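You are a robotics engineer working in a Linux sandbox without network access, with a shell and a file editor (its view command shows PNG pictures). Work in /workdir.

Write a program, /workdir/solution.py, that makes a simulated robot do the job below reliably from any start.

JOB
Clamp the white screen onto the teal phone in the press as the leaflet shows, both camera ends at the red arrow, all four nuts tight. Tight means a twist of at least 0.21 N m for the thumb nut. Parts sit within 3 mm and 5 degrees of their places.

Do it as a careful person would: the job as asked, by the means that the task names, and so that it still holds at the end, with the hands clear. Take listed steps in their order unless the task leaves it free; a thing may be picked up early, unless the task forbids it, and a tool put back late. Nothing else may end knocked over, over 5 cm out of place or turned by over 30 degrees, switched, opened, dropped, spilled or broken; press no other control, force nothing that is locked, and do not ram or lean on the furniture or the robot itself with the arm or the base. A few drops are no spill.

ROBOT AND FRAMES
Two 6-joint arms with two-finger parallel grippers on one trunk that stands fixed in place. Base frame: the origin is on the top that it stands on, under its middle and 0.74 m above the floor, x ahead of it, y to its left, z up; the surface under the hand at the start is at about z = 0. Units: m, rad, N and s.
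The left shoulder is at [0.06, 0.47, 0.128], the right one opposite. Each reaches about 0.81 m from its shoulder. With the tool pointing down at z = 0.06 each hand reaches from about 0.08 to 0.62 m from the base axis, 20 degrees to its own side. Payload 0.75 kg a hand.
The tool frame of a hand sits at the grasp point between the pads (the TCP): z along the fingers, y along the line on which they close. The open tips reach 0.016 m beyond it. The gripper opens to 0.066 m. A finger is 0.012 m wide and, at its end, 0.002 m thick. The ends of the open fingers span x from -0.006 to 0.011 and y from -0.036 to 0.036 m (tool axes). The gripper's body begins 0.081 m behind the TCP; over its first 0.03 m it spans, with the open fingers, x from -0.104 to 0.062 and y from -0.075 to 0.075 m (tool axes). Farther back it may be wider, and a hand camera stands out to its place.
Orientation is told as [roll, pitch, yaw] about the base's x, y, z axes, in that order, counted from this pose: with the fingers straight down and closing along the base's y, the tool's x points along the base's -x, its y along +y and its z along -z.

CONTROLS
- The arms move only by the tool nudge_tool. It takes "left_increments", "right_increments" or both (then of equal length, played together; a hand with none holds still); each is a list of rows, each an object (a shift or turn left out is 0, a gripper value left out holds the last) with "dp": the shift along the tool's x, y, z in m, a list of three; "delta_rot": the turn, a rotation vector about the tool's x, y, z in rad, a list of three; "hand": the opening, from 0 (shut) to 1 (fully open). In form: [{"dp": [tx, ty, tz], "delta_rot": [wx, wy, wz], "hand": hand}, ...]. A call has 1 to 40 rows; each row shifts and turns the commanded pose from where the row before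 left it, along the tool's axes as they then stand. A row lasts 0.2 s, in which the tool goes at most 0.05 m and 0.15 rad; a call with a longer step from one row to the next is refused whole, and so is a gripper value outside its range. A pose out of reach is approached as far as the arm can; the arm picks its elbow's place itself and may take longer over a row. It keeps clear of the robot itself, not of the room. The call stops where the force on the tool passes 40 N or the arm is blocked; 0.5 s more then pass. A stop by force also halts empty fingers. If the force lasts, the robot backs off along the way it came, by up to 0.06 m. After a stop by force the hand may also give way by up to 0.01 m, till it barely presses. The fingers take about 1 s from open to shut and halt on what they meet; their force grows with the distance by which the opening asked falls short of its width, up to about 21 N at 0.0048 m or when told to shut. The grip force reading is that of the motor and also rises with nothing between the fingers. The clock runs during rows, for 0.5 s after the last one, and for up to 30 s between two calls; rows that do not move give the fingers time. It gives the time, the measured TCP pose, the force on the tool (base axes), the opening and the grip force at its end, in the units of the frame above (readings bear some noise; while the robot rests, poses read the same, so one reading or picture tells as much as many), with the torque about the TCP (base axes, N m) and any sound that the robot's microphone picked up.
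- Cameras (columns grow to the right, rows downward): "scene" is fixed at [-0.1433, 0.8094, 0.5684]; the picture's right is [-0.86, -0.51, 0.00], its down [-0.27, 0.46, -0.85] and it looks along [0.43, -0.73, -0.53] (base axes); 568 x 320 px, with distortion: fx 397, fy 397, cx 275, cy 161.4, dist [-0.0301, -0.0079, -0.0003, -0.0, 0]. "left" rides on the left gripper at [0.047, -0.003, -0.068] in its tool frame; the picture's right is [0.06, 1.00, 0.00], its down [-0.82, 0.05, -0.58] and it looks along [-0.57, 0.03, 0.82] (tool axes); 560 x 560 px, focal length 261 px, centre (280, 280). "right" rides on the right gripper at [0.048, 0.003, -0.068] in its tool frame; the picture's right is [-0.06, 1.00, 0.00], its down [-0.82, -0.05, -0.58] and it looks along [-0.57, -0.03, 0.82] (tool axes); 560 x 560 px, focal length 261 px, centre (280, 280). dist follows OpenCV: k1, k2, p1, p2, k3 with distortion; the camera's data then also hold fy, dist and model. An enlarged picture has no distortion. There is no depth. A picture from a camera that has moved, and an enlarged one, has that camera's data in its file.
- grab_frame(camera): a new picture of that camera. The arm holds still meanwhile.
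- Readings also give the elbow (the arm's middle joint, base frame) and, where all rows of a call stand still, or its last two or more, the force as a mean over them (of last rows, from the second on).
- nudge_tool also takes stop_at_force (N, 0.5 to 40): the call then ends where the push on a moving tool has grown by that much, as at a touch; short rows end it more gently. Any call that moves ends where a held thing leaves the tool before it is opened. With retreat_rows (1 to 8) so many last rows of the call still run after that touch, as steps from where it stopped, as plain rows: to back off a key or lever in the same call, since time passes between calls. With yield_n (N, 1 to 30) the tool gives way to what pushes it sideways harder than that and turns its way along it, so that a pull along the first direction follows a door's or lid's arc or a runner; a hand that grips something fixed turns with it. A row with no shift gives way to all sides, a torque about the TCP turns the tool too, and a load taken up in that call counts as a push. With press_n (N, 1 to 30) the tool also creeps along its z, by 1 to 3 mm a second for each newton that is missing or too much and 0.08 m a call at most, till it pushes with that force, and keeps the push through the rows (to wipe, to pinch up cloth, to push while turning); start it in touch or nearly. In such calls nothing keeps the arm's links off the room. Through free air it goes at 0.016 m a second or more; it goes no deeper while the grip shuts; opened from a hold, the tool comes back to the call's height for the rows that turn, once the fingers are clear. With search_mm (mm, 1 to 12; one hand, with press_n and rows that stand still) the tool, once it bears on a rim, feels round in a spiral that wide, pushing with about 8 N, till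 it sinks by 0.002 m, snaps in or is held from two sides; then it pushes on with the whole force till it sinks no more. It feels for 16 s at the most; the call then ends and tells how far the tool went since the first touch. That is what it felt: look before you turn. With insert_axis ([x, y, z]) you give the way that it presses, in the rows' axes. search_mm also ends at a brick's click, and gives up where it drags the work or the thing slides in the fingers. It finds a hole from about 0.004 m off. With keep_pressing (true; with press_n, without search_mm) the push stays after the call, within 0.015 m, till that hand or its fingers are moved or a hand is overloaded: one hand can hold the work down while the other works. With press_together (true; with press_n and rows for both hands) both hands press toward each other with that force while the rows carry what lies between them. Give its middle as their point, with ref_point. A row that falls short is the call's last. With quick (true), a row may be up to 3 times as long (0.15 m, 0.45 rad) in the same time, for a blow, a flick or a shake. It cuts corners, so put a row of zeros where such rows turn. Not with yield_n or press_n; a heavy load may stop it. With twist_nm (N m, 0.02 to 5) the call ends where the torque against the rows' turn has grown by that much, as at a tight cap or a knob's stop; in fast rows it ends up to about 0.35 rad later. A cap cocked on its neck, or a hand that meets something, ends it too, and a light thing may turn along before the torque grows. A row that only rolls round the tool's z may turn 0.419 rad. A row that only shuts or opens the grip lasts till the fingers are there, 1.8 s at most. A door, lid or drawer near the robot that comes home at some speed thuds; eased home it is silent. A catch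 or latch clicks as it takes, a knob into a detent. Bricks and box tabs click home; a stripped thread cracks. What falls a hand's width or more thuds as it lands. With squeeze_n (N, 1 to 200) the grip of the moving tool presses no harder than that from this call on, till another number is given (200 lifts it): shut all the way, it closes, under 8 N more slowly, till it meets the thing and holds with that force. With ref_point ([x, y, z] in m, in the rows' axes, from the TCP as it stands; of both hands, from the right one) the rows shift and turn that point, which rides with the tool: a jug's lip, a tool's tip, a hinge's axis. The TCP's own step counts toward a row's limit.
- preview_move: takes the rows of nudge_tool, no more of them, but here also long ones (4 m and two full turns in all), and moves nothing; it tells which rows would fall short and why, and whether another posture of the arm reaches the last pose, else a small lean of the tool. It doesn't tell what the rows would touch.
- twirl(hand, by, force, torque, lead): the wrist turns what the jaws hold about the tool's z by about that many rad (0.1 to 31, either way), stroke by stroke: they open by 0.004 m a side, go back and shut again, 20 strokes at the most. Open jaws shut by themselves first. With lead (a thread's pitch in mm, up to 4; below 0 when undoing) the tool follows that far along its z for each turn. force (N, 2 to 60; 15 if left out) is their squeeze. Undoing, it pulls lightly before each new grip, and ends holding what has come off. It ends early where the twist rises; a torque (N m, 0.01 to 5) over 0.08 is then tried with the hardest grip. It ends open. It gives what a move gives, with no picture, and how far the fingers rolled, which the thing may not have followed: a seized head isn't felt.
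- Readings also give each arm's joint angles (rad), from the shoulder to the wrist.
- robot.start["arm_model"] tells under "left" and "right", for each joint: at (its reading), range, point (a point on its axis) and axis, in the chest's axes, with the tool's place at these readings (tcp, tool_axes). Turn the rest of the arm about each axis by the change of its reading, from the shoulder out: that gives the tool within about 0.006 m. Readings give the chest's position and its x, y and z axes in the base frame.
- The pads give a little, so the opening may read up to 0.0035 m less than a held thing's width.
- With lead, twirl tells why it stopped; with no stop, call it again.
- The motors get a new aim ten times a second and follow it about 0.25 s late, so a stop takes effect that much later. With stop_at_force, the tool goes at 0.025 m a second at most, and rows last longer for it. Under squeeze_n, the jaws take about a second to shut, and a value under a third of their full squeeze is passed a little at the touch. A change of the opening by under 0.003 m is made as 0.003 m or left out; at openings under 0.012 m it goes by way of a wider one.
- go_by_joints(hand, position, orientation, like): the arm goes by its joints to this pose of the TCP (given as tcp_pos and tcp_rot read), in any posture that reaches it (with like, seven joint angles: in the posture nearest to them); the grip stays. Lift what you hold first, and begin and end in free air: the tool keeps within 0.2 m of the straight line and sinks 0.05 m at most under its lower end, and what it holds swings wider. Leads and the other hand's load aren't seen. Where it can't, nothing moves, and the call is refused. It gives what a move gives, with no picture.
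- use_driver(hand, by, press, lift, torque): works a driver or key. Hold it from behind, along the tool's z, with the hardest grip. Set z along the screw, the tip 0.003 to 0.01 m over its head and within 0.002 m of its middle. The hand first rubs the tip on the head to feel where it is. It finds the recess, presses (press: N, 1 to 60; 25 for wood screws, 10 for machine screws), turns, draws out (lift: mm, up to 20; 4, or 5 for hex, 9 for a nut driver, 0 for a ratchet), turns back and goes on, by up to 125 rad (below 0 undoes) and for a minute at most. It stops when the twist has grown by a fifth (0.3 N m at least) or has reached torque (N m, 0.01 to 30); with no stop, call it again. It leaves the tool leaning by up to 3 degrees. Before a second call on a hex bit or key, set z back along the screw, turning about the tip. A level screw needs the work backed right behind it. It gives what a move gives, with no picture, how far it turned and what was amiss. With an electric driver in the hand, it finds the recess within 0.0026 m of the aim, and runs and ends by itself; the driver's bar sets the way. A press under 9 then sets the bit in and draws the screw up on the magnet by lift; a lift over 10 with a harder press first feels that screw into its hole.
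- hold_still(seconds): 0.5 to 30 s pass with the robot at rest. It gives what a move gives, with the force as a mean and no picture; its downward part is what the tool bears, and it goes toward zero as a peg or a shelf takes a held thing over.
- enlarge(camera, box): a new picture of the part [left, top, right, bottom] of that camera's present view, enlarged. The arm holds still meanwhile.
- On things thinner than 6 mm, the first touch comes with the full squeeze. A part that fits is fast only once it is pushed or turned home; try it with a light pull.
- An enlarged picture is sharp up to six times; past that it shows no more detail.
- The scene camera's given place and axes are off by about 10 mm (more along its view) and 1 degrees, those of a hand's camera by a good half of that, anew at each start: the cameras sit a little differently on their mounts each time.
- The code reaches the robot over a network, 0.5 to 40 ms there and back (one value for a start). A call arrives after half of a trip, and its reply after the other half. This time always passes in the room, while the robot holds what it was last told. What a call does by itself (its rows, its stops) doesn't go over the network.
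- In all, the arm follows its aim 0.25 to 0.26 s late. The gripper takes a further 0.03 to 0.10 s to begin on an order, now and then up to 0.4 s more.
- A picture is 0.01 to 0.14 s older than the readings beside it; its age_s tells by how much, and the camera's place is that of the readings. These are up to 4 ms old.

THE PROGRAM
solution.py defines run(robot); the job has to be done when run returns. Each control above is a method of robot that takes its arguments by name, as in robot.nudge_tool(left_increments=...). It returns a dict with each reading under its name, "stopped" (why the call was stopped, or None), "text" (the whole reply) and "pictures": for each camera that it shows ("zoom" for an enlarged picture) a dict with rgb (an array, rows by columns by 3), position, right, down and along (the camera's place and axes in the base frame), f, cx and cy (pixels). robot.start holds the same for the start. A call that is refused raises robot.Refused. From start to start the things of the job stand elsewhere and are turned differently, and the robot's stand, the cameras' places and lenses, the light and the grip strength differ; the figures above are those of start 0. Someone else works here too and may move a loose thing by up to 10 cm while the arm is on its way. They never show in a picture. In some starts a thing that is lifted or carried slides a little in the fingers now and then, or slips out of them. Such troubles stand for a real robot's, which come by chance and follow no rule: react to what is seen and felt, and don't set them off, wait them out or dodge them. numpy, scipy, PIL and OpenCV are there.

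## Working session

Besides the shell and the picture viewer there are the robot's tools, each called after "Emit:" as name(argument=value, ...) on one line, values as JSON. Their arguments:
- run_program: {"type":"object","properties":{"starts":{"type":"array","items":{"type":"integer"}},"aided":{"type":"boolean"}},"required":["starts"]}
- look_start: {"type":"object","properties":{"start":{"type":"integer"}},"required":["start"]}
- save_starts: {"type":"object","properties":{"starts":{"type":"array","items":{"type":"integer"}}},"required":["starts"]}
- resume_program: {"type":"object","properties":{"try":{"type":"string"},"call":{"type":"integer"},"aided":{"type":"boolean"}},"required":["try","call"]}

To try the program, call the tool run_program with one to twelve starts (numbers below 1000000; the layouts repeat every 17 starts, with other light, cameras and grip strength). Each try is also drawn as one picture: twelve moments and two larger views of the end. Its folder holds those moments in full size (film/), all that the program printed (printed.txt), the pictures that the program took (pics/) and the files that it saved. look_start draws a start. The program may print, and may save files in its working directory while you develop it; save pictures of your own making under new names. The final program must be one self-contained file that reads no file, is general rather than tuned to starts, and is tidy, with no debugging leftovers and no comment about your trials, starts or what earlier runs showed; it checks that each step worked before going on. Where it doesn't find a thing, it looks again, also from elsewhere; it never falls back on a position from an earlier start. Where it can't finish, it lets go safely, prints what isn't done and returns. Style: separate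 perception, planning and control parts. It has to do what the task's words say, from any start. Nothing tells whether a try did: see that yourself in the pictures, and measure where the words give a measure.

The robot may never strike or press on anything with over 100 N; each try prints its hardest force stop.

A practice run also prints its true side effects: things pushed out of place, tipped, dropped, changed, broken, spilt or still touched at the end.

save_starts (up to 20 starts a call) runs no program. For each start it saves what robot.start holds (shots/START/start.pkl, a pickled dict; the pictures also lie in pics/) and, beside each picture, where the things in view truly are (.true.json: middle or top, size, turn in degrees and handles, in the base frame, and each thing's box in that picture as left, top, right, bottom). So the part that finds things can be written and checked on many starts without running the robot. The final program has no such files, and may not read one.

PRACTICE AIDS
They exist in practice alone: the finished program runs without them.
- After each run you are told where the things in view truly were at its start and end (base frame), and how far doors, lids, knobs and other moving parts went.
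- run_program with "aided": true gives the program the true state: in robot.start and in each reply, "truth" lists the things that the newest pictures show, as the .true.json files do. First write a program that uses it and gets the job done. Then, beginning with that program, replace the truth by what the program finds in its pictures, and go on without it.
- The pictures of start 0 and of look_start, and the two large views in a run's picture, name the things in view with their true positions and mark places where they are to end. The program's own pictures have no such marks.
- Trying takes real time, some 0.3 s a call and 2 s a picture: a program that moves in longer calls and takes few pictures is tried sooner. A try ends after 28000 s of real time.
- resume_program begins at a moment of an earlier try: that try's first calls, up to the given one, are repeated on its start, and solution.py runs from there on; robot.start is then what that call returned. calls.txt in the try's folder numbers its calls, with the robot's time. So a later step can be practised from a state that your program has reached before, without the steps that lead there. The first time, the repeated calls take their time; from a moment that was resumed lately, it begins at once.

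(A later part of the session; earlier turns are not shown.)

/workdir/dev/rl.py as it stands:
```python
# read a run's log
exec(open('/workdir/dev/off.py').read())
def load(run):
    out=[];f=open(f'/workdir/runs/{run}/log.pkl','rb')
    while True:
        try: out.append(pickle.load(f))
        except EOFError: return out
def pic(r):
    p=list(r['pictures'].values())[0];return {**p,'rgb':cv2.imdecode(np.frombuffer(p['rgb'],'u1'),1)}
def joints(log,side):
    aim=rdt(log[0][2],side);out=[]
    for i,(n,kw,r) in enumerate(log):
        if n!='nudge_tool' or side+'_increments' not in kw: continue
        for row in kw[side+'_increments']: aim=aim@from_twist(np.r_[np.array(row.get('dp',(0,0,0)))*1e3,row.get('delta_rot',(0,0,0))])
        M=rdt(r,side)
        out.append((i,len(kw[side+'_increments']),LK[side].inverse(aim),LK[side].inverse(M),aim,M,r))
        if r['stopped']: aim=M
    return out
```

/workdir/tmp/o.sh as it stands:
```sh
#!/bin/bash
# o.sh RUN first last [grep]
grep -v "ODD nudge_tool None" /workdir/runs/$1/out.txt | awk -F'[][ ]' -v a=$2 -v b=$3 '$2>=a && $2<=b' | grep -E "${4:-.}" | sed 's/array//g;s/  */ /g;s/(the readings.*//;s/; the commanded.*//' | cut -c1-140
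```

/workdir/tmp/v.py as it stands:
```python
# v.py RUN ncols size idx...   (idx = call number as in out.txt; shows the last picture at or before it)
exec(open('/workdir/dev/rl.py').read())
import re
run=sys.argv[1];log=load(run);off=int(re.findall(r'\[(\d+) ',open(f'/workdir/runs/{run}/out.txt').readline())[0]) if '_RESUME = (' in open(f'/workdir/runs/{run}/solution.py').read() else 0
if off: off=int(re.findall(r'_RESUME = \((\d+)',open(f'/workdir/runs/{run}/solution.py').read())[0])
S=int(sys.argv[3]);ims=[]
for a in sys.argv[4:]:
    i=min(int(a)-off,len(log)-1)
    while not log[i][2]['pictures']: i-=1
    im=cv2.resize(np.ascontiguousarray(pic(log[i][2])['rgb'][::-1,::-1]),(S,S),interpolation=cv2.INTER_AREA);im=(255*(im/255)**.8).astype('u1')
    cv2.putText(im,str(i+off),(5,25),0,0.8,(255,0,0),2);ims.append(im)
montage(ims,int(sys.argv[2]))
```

```bash
cd /workdir && bash tmp/o.sh 042_start37 347 490 | grep -v "FOUND None\|DOUBT bezel None" | head -70; python tmp/v.py 042_start37 4 380 354 356 406 408 461 463 484 487
```

```text
[347 552s] INJECTED bezel 0.67 [334.24 25.23 71.41] in press frame [ 34.28 -83. 71.41]
[347 552s] TROUBLE injected drop
[354 560s] search bezel [333.3 23.31]
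[354 560s] suspect bezel [313.9 61.31 0. ]
[356 562s] FOUND sup 0.93 col 1.00 seen 1.00 (([334.81, 24.96, -2.3 ]), ([-0.06, 0.31, 0.95]))
[356 562s] TROUBLE no arm can bring a bezel to its seat
[362 569s] check press [ 0.29 0.17 0. 0. 0. -0.09] [(([302., -53., 28.]), 134.0, 0, [0.0, 0.056])]
[365 571s] search bezel [334.59 24.73]
[365 571s] NEW bezel [332.7 23.89 11. ]
[367 574s] DOUBT bezel sup 0.68 col 1.00 seen 0.62
[367 574s] FOUND sup 0.77 col 1.00 seen 1.00 (([334.45, 24.99, -1.89]), ([-0.05, 0.31, 0.95]))
[367 574s] TROUBLE no arm can bring a bezel to its seat
[373 580s] search bezel [334.22 24.77]
[373 580s] suspect bezel [313.9 61.31 0. ]
[375 582s] FOUND sup 0.60 col 0.67 seen 0.65 (([333.58, 27.22, -18.89]), ([0.19, 0.19, 0.96]))
[375 582s] TROUBLE no arm can bring a bezel to its seat
[381 589s] check press [-0.29 0.39 0. 0. 0. 0.03] [(([302., -53., 28.]), 134.0, 0, [0.0, 0.056])]
[385 600s] search bezel [279.81 -9.07]
[385 600s] suspect bezel [367.68 -49.78 0. ]
[387 603s] suspect bezel [366.43 -53.39 14. ]
[389 604s] suspect bezel [330.06 -13.28 28. ]
[391 605s] suspect bezel [328.13 -11.58 42. ]
[393 606s] suspect bezel [272.42 -6.99 56. ]
[398 610s] search bezel [220. -80.]
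[398 610s] NEW sleeve [330.36 274.49 0. ]
[400 612s] DOUBT sleeve None
[400 612s] suspect bezel [366.43 2.32 0. ]
[402 615s] FOUND sup 0.45 col 1.00 seen 0.80 (([367.15, 6.96, -35.45]), ([-0.63, -0.25, 0.74]))
[402 615s] suspect bezel [268.66 -96.54 14. ]
[404 616s] suspect bezel [294.71 -58.99 28. ]
[408 618s] RESULT bezel None None
[411 622s] RESULT bezel None None
[414 627s] RESULT bezel None None
[417 632s] RESULT bezel None None
[417 632s] TROUBLE the bezel is not in its seat
[423 642s] search bezel [306.48 -45.83]
[423 642s] NEW sleeve [354.72 273.12 0. ]
[425 645s] DOUBT sleeve None
[425 645s] suspect bezel [371.39 -53.5 0. ]
[427 648s] suspect bezel [367.68 -53.5 14. ]
[429 649s] suspect bezel [333.78 -17. 28. ]
[431 650s] suspect bezel [328.13 -15.29 42. ]
[433 651s] suspect bezel [343.92 -44.82 56. ]
[435 652s] FOUND sup 0.42 col 0.64 seen 0.87 (([332.53, -25.3 , 28.46]), ([0.39, 0.02, 0.92]))
[438 655s] search bezel [380. -80.]
[438 655s] suspect bezel [367.68 -49.78 0. ]
[440 657s] suspect bezel [363.96 -53.5 14. ]
[442 658s] suspect bezel [330.06 -13.28 28. ]
[444 659s] suspect bezel [329.76 -13.43 42. ]
[446 660s] suspect bezel [336.19 -9.32 56. ]
[451 665s] search bezel [220. -80.]
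[451 665s] NEW sleeve [366.07 267.55 0. ]
[453 667s] DOUBT sleeve None
[453 667s] NEW sleeve [330. 275.98 0. ]
[455 670s] DOUBT sleeve None
[455 670s] suspect bezel [365.16 6.37 0. ]
[457 674s] suspect bezel [ 276.08 -100.3 14. ]
[459 674s] suspect bezel [294.71 -58.99 28. ]
[463 676s] RESULT bezel sup 0.94 col 0.69 seen 0.74 [-3.37 -2.89 0.53 0.59 -0.84 -0.16]
[466 680s] RESULT bezel None None
[469 685s] RESULT bezel None None
[472 690s] RESULT bezel None None
[472 690s] TROUBLE the bezel is not in its seat
[478 700s] check press [-0.01 0.23 0. 0. 0. 0.07] [(([302., -53., 28.]), 134.0, 0, [0.0, 0.056])]
[478 700s] PLAN bezel right cost 1.65 tilt 0 seat [297.93 -56.38]
[483 713s] change [ 0.24 -4.76 -2.26] [ 0. -0. 0.16]
[486 715s] change [-0.01 -4.5 -3.18] [-0. -0. 0.24]
[488 718s] take bezel at [297.82 -56.41 25.36] err [ 0.57 1.32 2.08 0.16 -0.09 -0.06]
```

View /workdir/tmp/a.png

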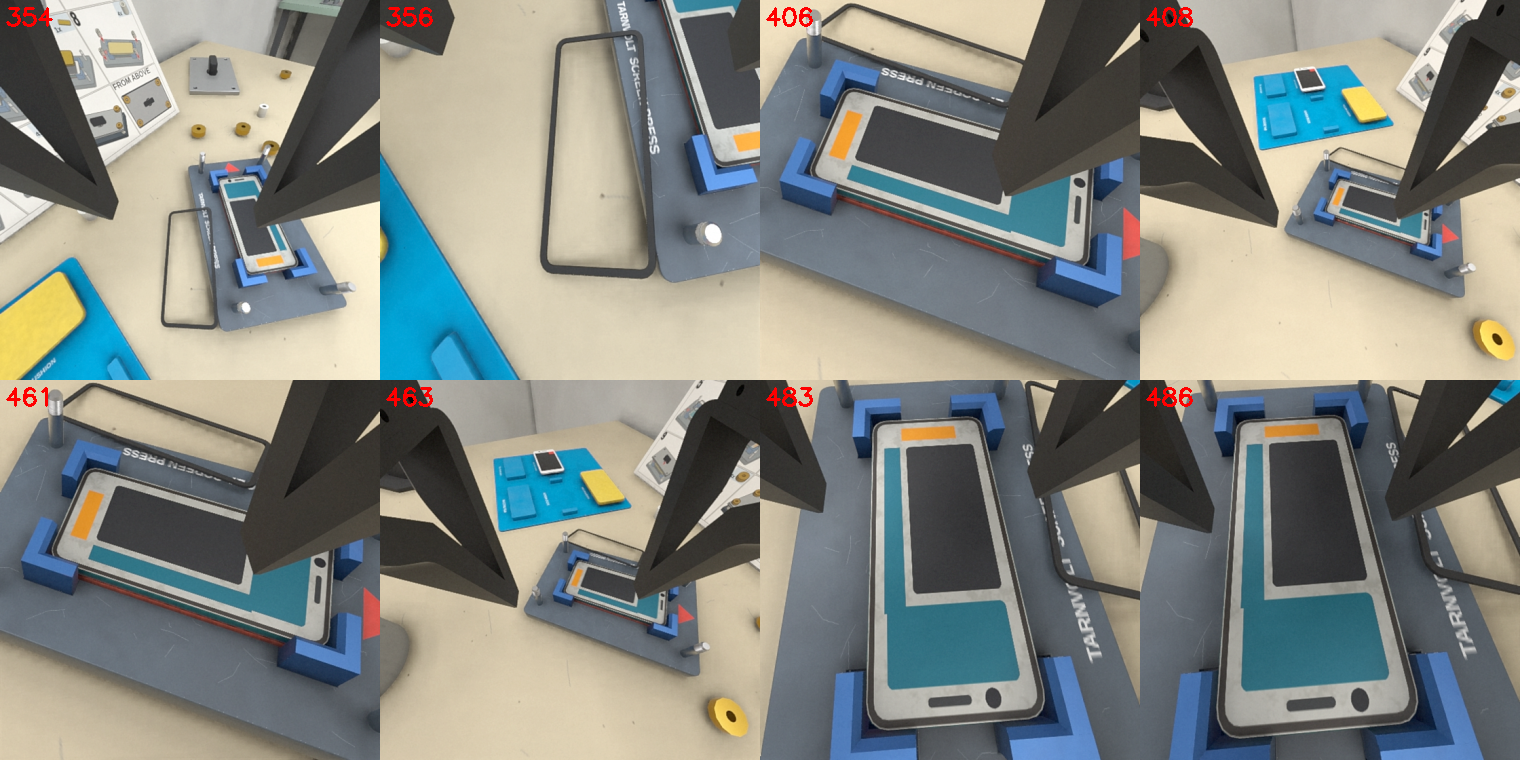

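```bash
cd /workdir; ls; wc -l src/*.py; cat build.sh; cat tmp/res.sh; cat dev/t3.py; cat dev/t2.py; ls runs | tail -20
```

```text
build.sh
dev
pics
runs
shots
solution.py
src
src_023
src_027
src_029
src_030
src_035
src_038
src_039
src_040
src_042
src_mid
start0
tmp
   164 src/a_geometry.py
   447 src/b_things.py
   416 src/c_perception.py
   374 src/d_world.py
   497 src/e_planning.py
   200 src/f_control.py
   737 src/g_job.py
  2835 total
#!/bin/bash
# ./build.sh            dev build      ./build.sh extra.py [ck file]   dev build with an experiment / resume
cd /workdir
cat src/*.py dev/hooks.py > solution.py
[ -n "$1" ] && [ "$1" != - ] && cat "$1" >> solution.py
[ -n "$2" ] && python - "$2" >> solution.py <<'P'
import sys,zlib,base64,re
print('_RESUME = (%s, %r)'%(re.findall(r'ck_(\d+)',sys.argv[1])[0],base64.b64encode(zlib.compress(open(sys.argv[1],'rb').read()))))
P
python -c "exec(open('solution.py').read())" && echo built
#!/bin/bash
# res.sh RUN ck call KIND
cd /workdir
(cat dev/t3.py; echo "_KIND = $4") > tmp/t3k.py
./build.sh tmp/t3k.py runs/$1/ck_$2.pkl && sed -i "s/^_RESUME = ($2,/_RESUME = ($3,/" solution.py && tail -c 300 solution.py | head -c 50; grep -o "^_RESUME = ([0-9]*" solution.py


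def _main(job):
    world = job.world
    kind = _KIND
    plan = job.planner.fitting(world.loose(kind), world.free_seats(kind))
    world.parts.remove(plan.part)
    for arm in job.arms.values():
        arm.read(arm.robot.start)
        arm.take_aim_as_reached()
    job.arm = job.arms[plan.side]
    job.parked = set()
    job.complete(kind)
    note("DONE")


_DROPS = None
_plain_travel = Job.travel


def _travel(self, q, gap=None):
    part, arm = self.world.carried(), self.arm
    todo = [d for d in _DROPS if part and d[0] is part.kind and not part.fallen()]
    if not todo:
        return _plain_travel(self, q, gap)
    _DROPS.remove(todo[0])
    if todo[0][1] is None:
        return _plain_travel(self, q, gap)
    path = self.planner.route(arm.side, arm.q, q, arm.gap)
    arm.follow(path[:max(1, int(round(todo[0][1] * len(path))))])
    place = arm.tool() @ part.hold
    arm.set_gap(GRIPS[part.kind].width + 4)
    arm.hold = None
    arm.set_gap(GRIPS[part.kind].width + 8)
    arm.set_gap(0)
    note("INJECTED", part.kind.name, todo[0][1], place[:3, 3], "in press frame", (inv(self.calibration.press()) @ place)[:3, 3])
    raise Stopped("injected drop")


Job.travel = _travel


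def _main(job):
    global _DROPS
    if _DROPS is None:
        rng = np.random.default_rng(int(abs(job.arms["left"].q.sum() * 1e6)) + int(job.lenses["left"]["rgb"].sum()))
        kinds = [BLOCK, SLEEVE, NUT, (*FLATS, PLATE)[rng.integers(6)]]
        _DROPS = []
        for kind in kinds:
            if kind in SMALL:
                _DROPS += [(kind, None)] * int(rng.integers(4))
            _DROPS.append((kind, min(1.0, rng.uniform(0, 1.25))))
        note("DROPS", [(k.name, f) for k, f in _DROPS])
    job.work()
038_start49
039_start18
039_start19
039_start20
039_start21
039_start30
039_start33
040_start23
040_start25
040_start26
040_start28
040_start31
040_start50
041_start23
042_start35
042_start36
042_start37
042_start38
042_start40
042_start42
```

```bash
cd /workdir; cat src/a_geometry.py src/b_things.py
```

```text
"""Loads the screen press as its leaflet shows and tightens the four thumb nuts.

The file has five parts: geometry, the things of the job, perception, planning and control,
followed by the job itself. Lengths are in millimetres and angles in radians; a pose is a
4 x 4 matrix, and a twist is a shift followed by a rotation vector.
"""
import itertools
from contextlib import contextmanager, suppress
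from dataclasses import dataclass

import cv2
import numpy as np
from scipy.spatial import ConvexHull
from scipy.spatial.transform import Rotation

inv = np.linalg.inv
norm = np.linalg.norm


class Trouble(Exception):
    """A step did not work out."""


# ======================================================================================
# Geometry
# ======================================================================================

def rot_y(angle):
    c, s = np.cos(angle), np.sin(angle)
    return np.array([[c, 0, s], [0, 1, 0], [-s, 0, c]])


def rot_z(angle):
    c, s = np.cos(angle), np.sin(angle)
    return np.array([[c, -s, 0], [s, c, 0], [0, 0, 1]])


def pose(position=(0, 0, 0), rotation=None):
    result = np.eye(4)
    result[:3, 3] = position
    if rotation is not None:
        result[:3, :3] = rotation
    return result


def level_pose(x, y, z=0.0, yaw=0.0):
    return pose((x, y, z), rot_z(yaw))


def from_twist(twist):
    return pose(twist[:3], cv2.Rodrigues(np.asarray(twist[3:], float))[0])


def to_twist(matrix):
    return np.r_[matrix[:3, 3], Rotation.from_matrix(matrix[:3, :3]).as_rotvec()]


def transform(matrix, points):
    return np.asarray(points) @ matrix[:3, :3].T + matrix[:3, 3]


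def shifted(matrix, offset):
    return pose(matrix[:3, 3] + offset, matrix[:3, :3])


def raised(matrix, height):
    return shifted(matrix, (0, 0, height))


def yaw_of(matrix):
    return np.arctan2(matrix[1, 0], matrix[0, 0])


def tilt_of(matrix):
    return np.arccos(np.clip(matrix[2, 2], -1, 1))


def levelled(matrix, height=None):
    x, y, z = matrix[:3, 3]
    return level_pose(x, y, z if height is None else height, yaw_of(matrix))


def unit(vector):
    return vector / max(norm(vector), 1e-9)


def wrap(angle, period=2 * np.pi):
    return (angle + period / 2) % period - period / 2


def circle(radius, count, centre=(0, 0)):
    angles = np.arange(count) * 2 * np.pi / count
    return np.c_[np.cos(angles), np.sin(angles)] * radius + centre


def rectangle(x0, x1, y0, y1):
    return np.array([[x1, y1], [x0, y1], [x0, y0], [x1, y0]], float)


def rounded_rectangle(half_x, half_y, radius):
    return np.array([[sx * (half_x - radius) + radius * np.cos(a),
                      sy * (half_y - radius) + radius * np.sin(a)]
                     for k, (sx, sy) in enumerate(CORNERS)
                     for a in np.linspace(k, k + 1, 4) * np.pi / 2])


CORNERS = ((1, 1), (-1, 1), (-1, -1), (1, -1))
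FINGERS_DOWN = np.diag([-1.0, 1.0, -1.0])


def tool_axes(yaw, tilt=0.0):
    """The tool pointing down and facing `yaw`, with its tips swung ahead by `tilt`."""
    return rot_z(yaw) @ rot_y(-tilt) @ FINGERS_DOWN


class Linkage:
    """The nominal kinematics of one arm, with the elbow up and the wrist unflipped."""

    UPPER_ARM, ELBOW_BEND, FOREARM, HAND = 305.85, 0.19595, 300.0, 199.7
    LOW = np.array([-3.054, -1.815, 0.035, -3.054, -1.83, -3.054])
    HIGH = np.array([3.054, 1.22, 3.1, 3.054, 2.199, 3.054])

    def __init__(self, shoulder):
        self.shoulder = np.asarray(shoulder, float)

    def points(self, q):
        """The elbow, the wrist centre and the tool's pose."""
        waist = rot_z(q[0])
        forearm = waist @ rot_y(q[1] + q[2])
        tool = forearm @ rot_z(q[3]) @ rot_y(q[4]) @ rot_z(q[5])
        elbow = self.shoulder + self.UPPER_ARM * (waist @ rot_y(q[1] + self.ELBOW_BEND))[:, 2]
        wrist = elbow + self.FOREARM * forearm[:, 2]
        return elbow, wrist, pose(wrist + self.HAND * tool[:, 2], tool)

    def forward(self, q):
        return self.points(q)[2]

    def inverse(self, tool):
        """The joint angles for a tool pose, or None when it is out of reach."""
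        wrist = tool[:3, 3] - self.HAND * tool[:3, 2] - self.shoulder
        a, b = self.UPPER_ARM, self.FOREARM
        cosine = (wrist @ wrist - a * a - b * b) / (2 * a * b)
        if abs(cosine) > 1:
            return None
        bend = np.arccos(cosine)
        waist = np.arctan2(wrist[1], wrist[0])
        lean = (np.arctan2(np.hypot(*wrist[:2]), wrist[2])
                - np.arctan2(b * np.sin(bend), a + b * np.cos(bend)))
        rest = (rot_z(waist) @ rot_y(lean + bend)).T @ tool[:3, :3]
        return np.array([waist, lean - self.ELBOW_BEND, bend + self.ELBOW_BEND,
                         np.arctan2(rest[1, 2], rest[0, 2]), tilt_of(rest),
                         np.arctan2(rest[2, 1], -rest[2, 0])])

    def gravity_torques(self, q, weights=(8, 8, 9, 0)):
        """What the weights of upper arm, forearm, hand and load put on joints 2 to 5, in N m."""
        elbow, wrist, tool = self.points(q)
        centres = np.array([0.3 * self.shoulder + 0.7 * elbow, 0.45 * elbow + 0.55 * wrist,
                            wrist + 90 * tool[:3, 2], tool[:3, 3]])
        weights = np.outer(weights, [0, 0, -0.001])
        forearm = rot_z(q[0]) @ rot_y(q[1] + q[2])
        joints = ((self.shoulder, forearm[:, 1], 0), (elbow, forearm[:, 1], 1),
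                  (wrist, forearm[:, 2], 2), (wrist, (forearm @ rot_z(q[3]))[:, 1], 2))
        return np.array([np.cross(centres[k:] - point, weights[k:]).sum(0) @ axis
                         for point, axis, k in joints])


# ======================================================================================
# The things of the job: what they look like and where they belong
# ======================================================================================

OTHER, TABLE, LIGHT, SLATE, BLACK, BLUE, CYAN, TEAL, RED, YELLOW, HIDDEN = range(11)

BASE_TOP, STUD_TOP, STUD_RADIUS = 17.5, 56.0, 3.95
STUD = np.array([86.1, 46.05])
POCKET, POCKET_DEPTH = np.array([58.35, 25.35]), 5.6
BLOCK_HEIGHT, SLEEVE_HEIGHT, NUT_HEIGHT, PLATE_THICKNESS = 24.0, 21.0, 15.0, 10.0
PLATE_SEAT, NUT_SEAT, PITCH, REST_HEIGHT = 39.0, 49.0, 1.25, 11.0
ARROW = np.array([(-83, -6), (-83, -2), (-83, 2), (-83, 6), (-87, -3.5), (-87, 0), (-87, 3.5),
                  (-91, 0)])
SHOULDERS = {"left": (60, 470, 128), "right": (60, -470, 128)}


class Shape:
    """A rigid thing as edges, patches of colour and convex solids, in its own frame.

    `faint` edges show only where they lie on the thing's silhouette.
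    """

    def __init__(self):
        self.edges, self.faint = np.zeros((0, 6)), np.zeros((0, 6))
        self.patches = np.zeros((0, 3))
        self.colours = np.zeros(0, int)
        self.rods = []
        self.solids = []
        self.corners = np.zeros((0, 3))

    def line(self, start, end, count, margin=0.1):
        start, way = np.array(start, float), np.subtract(end, start)
        points = start + np.outer(np.linspace(margin, 1 - margin, count), way)
        self.edges = np.r_[self.edges, np.c_[points, np.tile(unit(way), (count, 1))]]

    def loop(self, outline, z, count, margin=0.15):
        for start, end in zip(outline, np.roll(outline, 1, 0)):
            self.line((*start, z), (*end, z), count, margin)

    def border(self, x0, x1, y0, y1, z, radius, counts):
        """The straight stretches of a rectangle with rounded corners."""
        for y in (y0, y1):
            self.line((x0 + radius, y, z), (x1 - radius, y, z), counts[0], 0.02)
        for x in (x0, x1):
            self.line((x, y0 + radius, z), (x, y1 - radius, z), counts[1], 0.02)

    def ring(self, radius, z, count, centre=(0, 0)):
        out = circle(1, count)
        self.edges = np.r_[self.edges, np.c_[out * radius + centre, np.full(count, z),
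                                             -out[:, 1], out[:, 0], np.zeros(count)]]

    def fade_edges(self):
        """Makes faint all the edges that were given so far."""
        self.faint, self.edges = self.edges, self.edges[:0]

    def rod(self, radius, start, end, count):
        """A cylinder, whose two outlines depend on where it is seen from."""
        self.rods.append((radius, np.linspace(start, end, count), unit(np.subtract(end, start))))

    def paint(self, colour, places, z):
        places = np.reshape(places, (-1, 2))
        self.patches = np.r_[self.patches, np.c_[places, np.full(len(places), z)]]
        self.colours = np.r_[self.colours, np.full(len(places), colour)]

    def solid(self, corners):
        planes = ConvexHull(corners).equations
        self.solids.append(planes[np.unique(planes.round(5), axis=0, return_index=True)[1]])
        self.corners = np.r_[self.corners, corners]

    def prism(self, outline, z0, z1):
        self.solid([(*point, z) for point in outline for z in (z0, z1)])

    def edges_from(self, eye):
        rows = [self.edges]
        if len(self.faint):
            rays = self.faint[:, :3] - eye
            aside = np.cross(rays, self.faint[:, 3:])
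            aside *= 0.05 / norm(aside, axis=1, keepdims=True)
            one, other = (self.hides(eye, eye + 2 * (rays + way), 0) for way in (aside, -aside))
            rows.append(self.faint[one != other])
        for radius, axis, along in self.rods:
            aside = np.cross(along, eye - axis[0])
            half = np.arccos(radius / max(norm(aside), radius))
            for way in (1, -1):
                out = np.cos(half) * np.cross(unit(aside), along) + way * np.sin(half) * unit(aside)
                rows.append(np.c_[axis + radius * out, np.tile(along, (len(axis), 1))])
        return np.vstack(rows)

    def hides(self, eye, points, margin):
        """Which points the solids, grown by `margin`, hide from the eye."""
        hidden = np.zeros(len(points), bool)
        for planes in self.solids:
            near = planes[:, :3] @ eye + planes[:, 3] - margin
            far = points @ planes[:, :3].T + planes[:, 3] - margin
            cut = near / np.where(abs(near - far) < 1e-9, 1e-9, near - far)
            enter = np.where((near > 0) & (far <= 0), cut, 0).max(1)
            leave = np.where((near <= 0) & (far > 0), cut, 1).min(1)
            hidden |= (enter < leave) & ~((near > 0) & (far > 0)).any(1)
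        return hidden

    def distance(self, points):
        """A lower bound on each point's distance from the solids, negative inside."""
        return np.min([(points @ planes[:, :3].T + planes[:, 3]).max(1)
                       for planes in self.solids], axis=0)


def grid(xs, ys):
    return np.array(list(itertools.product(xs, ys)), float)


def stud_shape():
    shape = Shape()
    shape.ring(3.0, STUD_TOP, 20)
    shape.rod(STUD_RADIUS, (0, 0, STUD_TOP - 8), (0, 0, STUD_TOP - 1.5), 8)
    shape.prism(circle(STUD_RADIUS, 12), BASE_TOP, STUD_TOP - 1)
    return shape


def base_shape():
    shape = Shape()
    shape.border(-102, 102, -64, 64, BASE_TOP, 7, (36, 22))
    half = 12.35
    inner, outer = POCKET - half, POCKET + half
    for corner in CORNERS:
        pocket = rectangle(-half, half, -half, half) + POCKET * corner
        shape.loop(pocket, BASE_TOP, 6)
        shape.loop(pocket, BASE_TOP - POCKET_DEPTH, 4, 0.2)
        shape.rod(STUD_RADIUS, (*STUD * corner, BASE_TOP + 5), (*STUD * corner, STUD_TOP - 4), 6)
        shape.ring(3.0, STUD_TOP, 8, STUD * corner)
        shape.prism(circle(STUD_RADIUS, 8, STUD * corner), BASE_TOP, STUD_TOP - 1)
    shape.loop([(-98.7, 0), (-79.85, 13.65), (-79.85, -13.65)], BASE_TOP, 7)
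    shape.prism(rounded_rectangle(102, 64, 7), 0, BASE_TOP - POCKET_DEPTH)
    for strip in ((-102, 102, outer[1], 64), (-102, 102, -64, -outer[1]),
                  (-102, 102, -inner[1], inner[1]), (-102, -outer[0], -64, 64),
                  (outer[0], 102, -64, 64), (-inner[0], inner[0], -64, 64)):
        shape.prism(rectangle(*strip), 0, BASE_TOP)
    shape.paint(SLATE, grid(np.linspace(-68, 68, 7), (-59, -43, 0, 43, 59)), BASE_TOP)
    shape.paint(SLATE, grid((-96, -78, 78, 96), (-28, 28)), BASE_TOP)
    shape.paint(SLATE, grid((80, 88, 96), (-6, 6)), BASE_TOP)
    shape.paint(RED, ARROW, BASE_TOP)
    return shape


def block_shape():
    shape = Shape()
    half, wall, lip, foot = 12.0, 3.95, 6.35, 0.7
    top, floor, bevel = BLOCK_HEIGHT, 5.55, BLOCK_HEIGHT - 2.4
    shape.loop([(half, half), (-half, half), (-half, lip), (lip, lip), (lip, -half),
                (half, -half)], top, 6)
    for z in (bevel, floor):
        shape.line((-half, wall, z), (wall, wall, z), 6)
        shape.line((wall, -half, z), (wall, wall, z), 6)
    shape.line((-half, -half, floor), (wall, -half, floor), 6)
    shape.line((-half, -half, floor), (-half, wall, floor), 6)
    for x, y, z0, z1 in ((half, half, foot, top), (-half, half, foot, top),
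                         (half, -half, foot, top), (-half, wall, floor, bevel),
                         (wall, -half, floor, bevel)):
        shape.line((x, y, z0), (x, y, z1), 6, 0.15)
    shape.line((-half, -half, foot), (-half, -half, floor), 2, 0.3)
    shape.loop(rectangle(-half, half, -half, half), foot, 7)
    shape.loop((half - foot) * rectangle(-1, 1, -1, 1), 0, 7)
    shape.prism(rectangle(-half, half, -half, half), 0, floor)
    profile = ((half, 0), (half, top), (lip, top), (wall, bevel), (wall, 0))
    shape.solid([(u, side, z) for u, z in profile for side in (-half, half)])
    shape.solid([(side, u, z) for u, z in profile for side in (-half, half)])
    shape.paint(BLUE, [(9, t) for t in (-9, -3, 3, 9)] + [(t, 9) for t in (-9, -3, 3)], top)
    shape.paint(BLUE, grid((-9, -4, 1), (-9, -4, 1)), floor)
    shape.paint(BLUE, grid((-8, 0, 8), (-8, 0, 8)), 0)
    for z in (4, 12, 20):
        shape.paint(BLUE, [(half, -8), (half, 8), (-8, half), (8, half), (-half, 8),
                           (8, -half)], z)
    return shape


def sleeve_shape():
    shape = Shape()
    for z in (0, SLEEVE_HEIGHT):
        shape.ring(8.95, z, 30)
        shape.ring(4.5, z, 18)
        shape.paint(LIGHT, circle(6.7, 10), z)
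        shape.paint(BLACK, circle(0.8, 3), z)
    shape.rod(8.95, (0, 0, 2), (0, 0, SLEEVE_HEIGHT - 2), 9)
    shape.prism(circle(8.95, 30), 0, SLEEVE_HEIGHT)
    return shape


def nut_shape():
    shape = Shape()
    for corner in circle(1, 12):
        shape.line((*14 * corner, 4.93), (*14 * corner, NUT_HEIGHT), 5, 0.15)
        shape.line((*8 * corner, 0), (*8 * corner, 4.93), 3, 0.25)
    shape.fade_edges()
    for z in (4.93, NUT_HEIGHT):
        shape.loop(circle(14, 12), z, 4, 0.2)
    shape.loop(circle(8, 12), 0, 2, 0.3)
    for z in (0, NUT_HEIGHT):
        shape.ring(4.29, z, 18)
    shape.prism(circle(14, 12), 4.93, NUT_HEIGHT)
    shape.prism(circle(8, 12), 0, 4.93)
    shape.paint(YELLOW, np.r_[circle(11.5, 12), circle(7, 6)], NUT_HEIGHT)
    shape.paint(YELLOW, circle(11.5, 12), 4.93)
    shape.paint(YELLOW, circle(14, 12), 10)
    return shape


def plate_shape():
    shape = Shape()
    top = PLATE_THICKNESS
    shape.border(-100, 100, -60, 60, top - 0.7, 3, (36, 22))
    for corner in CORNERS:
        shape.ring(4.9, top, 12, STUD * corner)
    shape.prism(rectangle(-100, 100, -60, 60), 0, top - 0.7)
    shape.solid([(*point, z) for z, inset in ((top, 1), (13, 0), (36.6, 0), (39, 1), (40, 3.3))
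                 for point in rounded_rectangle(28 - inset, 10 - inset, 6 - inset)])
    for (sx, sy), z in zip(CORNERS, (13.2, 13.2, 36.6, 36.6)):
        shape.rod(6, (22 * sx, 4 * sy, 16), (22 * sx, 4 * sy, 34), 4)
        shape.rod(3.3, (24.7 * sx, -4, z), (24.7 * sx, 4, z), 8)
        shape.rod(3.3, (-21, 6.7 * sx, z), (21, 6.7 * sx, z), 6)
    shape.prism(circle(14, 8), top, top + 4)
    shape.paint(LIGHT, grid(np.linspace(-70, 70, 6), (-54, -34, 34, 54)), top)
    shape.paint(LIGHT, grid((-94, -74, -54, 54, 74, 94), (-22, 0, 22)), top)
    shape.paint(BLACK, grid(np.linspace(-18, 18, 6), (-2, 2)), 40)
    return shape


def closed_press_shape():
    """What is to be seen of the press once its plate is on."""
    shape = Shape()
    top = PLATE_SEAT + PLATE_THICKNESS
    shape.border(-100, 100, -60, 60, top - 0.7, 3, (30, 18))
    shape.border(-102, 102, -64, 64, BASE_TOP, 7, (30, 18))
    shape.prism(rectangle(-100, 100, -60, 60), PLATE_SEAT, top - 0.7)
    shape.prism(rounded_rectangle(102, 64, 7), 0, BASE_TOP)
    for corner in CORNERS:
        shape.ring(3.0, STUD_TOP, 10, STUD * corner)
        shape.rod(STUD_RADIUS, (*STUD * corner, top + 1), (*STUD * corner, STUD_TOP - 2), 4)
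    shape.paint(LIGHT, grid(np.linspace(-60, 60, 6), (-54, -34, 34, 54)), top)
    return shape


def flat_shape(thickness, colour=None):
    shape = Shape()
    shape.border(-62, 62, -29, 29, thickness, 7.3, (24, 14))
    shape.border(-62, 62, -29, 29, 0, 7.3, (12, 7))
    shape.prism(rounded_rectangle(62, 29, 7.3), 0, thickness)
    if colour is not None:
        shape.paint(colour, grid(np.linspace(-57, 57, 9), (-25, -9, 9, 25)), thickness)
    return shape


def phone_shape():
    top = 6.5
    shape = flat_shape(top)
    shape.border(-23.5, 44.7, -22.6, 11.5, top, 3, (14, 8))
    shape.line((-52.3, -20, top), (-52.3, 20, top), 8)
    shape.line((-28, 22.7, top), (44, 22.7, top), 12)
    shape.paint(BLACK, grid(np.linspace(-19, 40, 6), (-18, -6, 7)), top)
    shape.paint(TEAL, grid((-44, -37, -30), (-17, -6, 6, 17)), top)
    shape.paint(YELLOW, grid((53,), (-11, -6, 0, 5, 10)), top)
    return shape


def bezel_shape():
    top = 2.0
    shape = Shape()
    for z in (0, top):
        shape.border(-62, 62, -29, 29, z, 7.3, (20, 12))
        shape.border(-59, 59, -26, 26, z, 5, (20, 12))
    shape.fade_edges()
    for strip in ((-58, 58, 26, 29), (-58, 58, -29, -26), (59, 62, -25, 25),
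                  (-62, -59, -25, 25)):
        shape.prism(rectangle(*strip), 0, top)
    shape.paint(BLACK, grid(np.linspace(-52, 52, 10), (-27.5, 27.5)), top)
    shape.paint(BLACK, grid((-60.5, 60.5), np.linspace(-19, 19, 6)), top)
    return shape


def screen_shape():
    top = 3.0
    shape = flat_shape(top)
    shape.border(-48, 52, -26, 26, top, 2, (18, 12))
    shape.paint(BLACK, grid(np.linspace(-26, 46, 4), (-16, 16)), top)
    shape.paint(LIGHT, grid((57,), np.linspace(-20, 20, 7)), top)
    shape.paint(LIGHT, grid((-50.5, -59), (-20, -10, 10, 20)), top)
    shape.paint(RED, grid((-44, -38), (15, 22)), top)
    return shape


def leaflet_shape():
    """An A3 board that leans back, with its origin in the middle of its lower edge."""
    def face(across, up):
        return np.array([up * np.sin(0.475), 210 - across, up * np.cos(0.475)])
    shape = Shape()
    for across in (0, 420):
        shape.line(face(across, 0), face(across, 298), 24, 0.03)
    for up in (0, 298):
        shape.line(face(0, up), face(420, up), 36, 0.03)
    margin = np.r_[grid(range(10, 420, 25), (10,)), grid((8, 412), range(30, 290, 40))]
    for colour, spots in ((LIGHT, margin), (RED, grid((248, 260, 272), (224, 230))),
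                          (YELLOW, grid((246, 258, 270), (143, 150))),
                          (YELLOW, grid((348, 360, 372), (127, 133)))):
        for spot in spots:
            shape.paint(colour, face(*spot)[:2], face(*spot)[2])
    shape.paint(TABLE, grid((-12,), range(-200, 201, 25)), 0)
    shape.solid([face(across, up) + (depth, 0, 0) for across, up in grid((0, 420), (0, 298))
                 for depth in (0, 5)] + [(170, 210, 0), (170, -210, 0)])
    return shape


def stand_shape():
    """The robot's own post and the feet of its arms."""
    shape = Shape()
    shape.prism(circle(55, 12), 0, 700)
    for shoulder in SHOULDERS.values():
        for radius, height in ((108, 22), (78, 100), (62, 170)):
            shape.prism(circle(radius, 12, shoulder[:2]), 0, height)
    return shape


def mat_shape():
    shape = Shape()
    shape.prism(rectangle(-148, 148, -130, 130), 0, 1.5)
    shape.loop(rectangle(-148, 148, -130, 130), 0, 24, 0.02)
    return shape


FINGER_TIP, PAD_CENTRE = 16.13, 2.3


def finger_corners(gap, side):
    """The corners of one finger's hull in the tool frame, from the tip backward."""
    sections = ((0, -2.54, 7.13, 0, 2.25), (38, -16.3, 14.8, 3.85, 18.7),
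                (75, -30, 32, 7.6, 28))
    return np.array([(x, side * (gap / 2 + y), FINGER_TIP - back)
                     for back, x0, x1, y0, y1 in sections for x in (x0, x1) for y in (y0, y1)])


def fingers_shape(gap):
    """The outlines that the two fingers show to their hand's camera."""
    shape = Shape()
    for side in (1, -1):
        mirror, shift = np.array([1, side, 1]), np.array([0, gap / 2, FINGER_TIP])
        back, front, outer = shift + [[-2.54, 0.02, 0], [7.13, 0.08, 0], [7.13, 2.245, 0]]
        for start, end, count in ((back, back + 52 * np.array([-0.363, 0.101, -1]), 20),
                                  (back, front, 8),
                                  (outer, outer + 37 * np.array([0.202, 0.434, -1]), 16)):
            shape.line(start * mirror, end * mirror, count)
        for depth in (2, 6, 10, 14):
            shape.paint(BLACK, [(x, side * (gap / 2 + 0.1 * depth)) for x in (0, 5)],
                        FINGER_TIP - depth)
    return shape


@dataclass(eq=False)
class Kind:
    """One sort of thing.

    `period` is the turn after which it looks the same (0 for a round thing), `anchor` a point
    on its top with the colour seen there, and `rest` the height of what it lies on at first.
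    """
    name: str
    shape: Shape
    period: float = 0.0
    anchor: tuple = None
    rest: float = 0.0

    def __post_init__(self):
        corners = self.shape.corners
        self.radius = norm(corners[:, :2], axis=1).max()
        self.height = corners[:, 2].max()
        self.middle = np.array([0, 0, self.height / 2])
        step = np.clip(self.radius / 8, 5, 12)
        span = np.arange(-self.radius - 12, self.radius + 12, step)
        spots = np.c_[grid(span, span), np.ones(len(span) ** 2)]
        spots = spots[abs(self.shape.distance(spots + self.middle * (self.radius < 30)) - 10) < 4]
        self.surroundings = spots[::1 + len(spots) // 40]
        self.outline = np.r_[corners, self.shape.edges[::2, :3], self.shape.faint[::2, :3]]

    def spin(self, shift, most=0.12):
        """The turn about its own axis that moves its rim by `shift`, if that can be seen."""
        return min(most, shift / self.radius) if self.period else 0.0

    def bottom(self, place):
        return transform(place, self.shape.corners)[:, 2].min()

    def set_at(self, point, rotation):
        """The pose with this rotation in which the thing stands on a point of a level surface."""
        place = pose(point - rotation @ self.middle, rotation)
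        return raised(place, point[2] - self.bottom(place))

    def foot(self, place):
        """The point on which the thing stands at this pose."""
        return np.r_[transform(place, self.middle)[:2], self.bottom(place)]


TURN = 2 * np.pi
STAND = Kind("robot's stand", stand_shape())
LEAFLET = Kind("leaflet", leaflet_shape())
MAT = Kind("mat", mat_shape())
BASE = Kind("press base", base_shape(), TURN, ((0, 0, BASE_TOP), SLATE))
BLOCK = Kind("corner block", block_shape(), TURN, ((0, 0, 12), BLUE))
PAD = Kind("silicone pad", flat_shape(4.0, RED), TURN / 2, ((0, 0, 4), RED), REST_HEIGHT)
PHONE = Kind("phone", phone_shape(), TURN, ((-37, 0, 6.5), TEAL), REST_HEIGHT)
BEZEL = Kind("bezel", bezel_shape(), TURN / 2, ((0, 27.5, 2), BLACK), REST_HEIGHT)
SCREEN = Kind("screen", screen_shape(), TURN, ((-41, 18, 3), RED), REST_HEIGHT)
CUSHION = Kind("cushion", flat_shape(6.0, YELLOW), TURN / 2, ((0, 0, 6), YELLOW), REST_HEIGHT)
SLEEVE = Kind("sleeve", sleeve_shape(), 0.0, ((6.7, 0, SLEEVE_HEIGHT), LIGHT))
PLATE = Kind("pressure plate", plate_shape(), TURN / 2, ((0, 0, 40), BLACK))
NUT = Kind("thumb nut", nut_shape(), TURN / 12, ((9, 0, NUT_HEIGHT), YELLOW))
CLOSED_PRESS, STUD_END = closed_press_shape(), stud_shape()
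FLATS = (PAD, PHONE, BEZEL, SCREEN, CUSHION)
SMALL = (BLOCK, NUT, SLEEVE)


def attitudes(kind):
    """The rotations in which a thing that has fallen may come to lie."""
    on_side, upside_down = rot_y(TURN / 4), rot_y(TURN / 2)
    corner_up = rot_y(2.186) @ rot_z(3 * TURN / 8)
    tippings = {BLOCK: [*(on_side @ rot_z(k * TURN / 4) for k in range(4)), upside_down, corner_up],
                NUT: [way @ rot_z(TURN / 24) for way in (rot_y(0.72), on_side, upside_down)],
                SLEEVE: [on_side]}
    return [np.eye(3), *tippings.get(kind, ())]


def at_rest(kind, rotation):
    """The nearest rotation in which a thing rests on a level surface."""
    up = rotation[2]
    if kind is BLOCK:
        up = max((attitude[2] for attitude in attitudes(kind)), key=up.dot)
    else:
        up = up * ((0, 0, 1) if abs(up[2]) > 0.5 else (1, 1, 0))
    return Rotation.align_vectors([(0, 0, 1)], [rotation @ up])[0].as_matrix() @ rotation


def seats_of(kind):
    """Where the things of a kind belong, in the press's frame, whose arrow points along -x."""
    if kind is BLOCK:
        return [level_pose(*POCKET * corner, BASE_TOP - POCKET_DEPTH, k * TURN / 4)
                for k, corner in enumerate(CORNERS)]
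    if kind in FLATS:
        return [level_pose(0, 0, BASE_TOP + sum(flat.height for flat in FLATS[:FLATS.index(kind)]))]
    if kind is PLATE:
        return [level_pose(0, 0, PLATE_SEAT)]
    height = BASE_TOP if kind is SLEEVE else NUT_SEAT
    return [level_pose(*STUD * corner, height) for corner in CORNERS]
```

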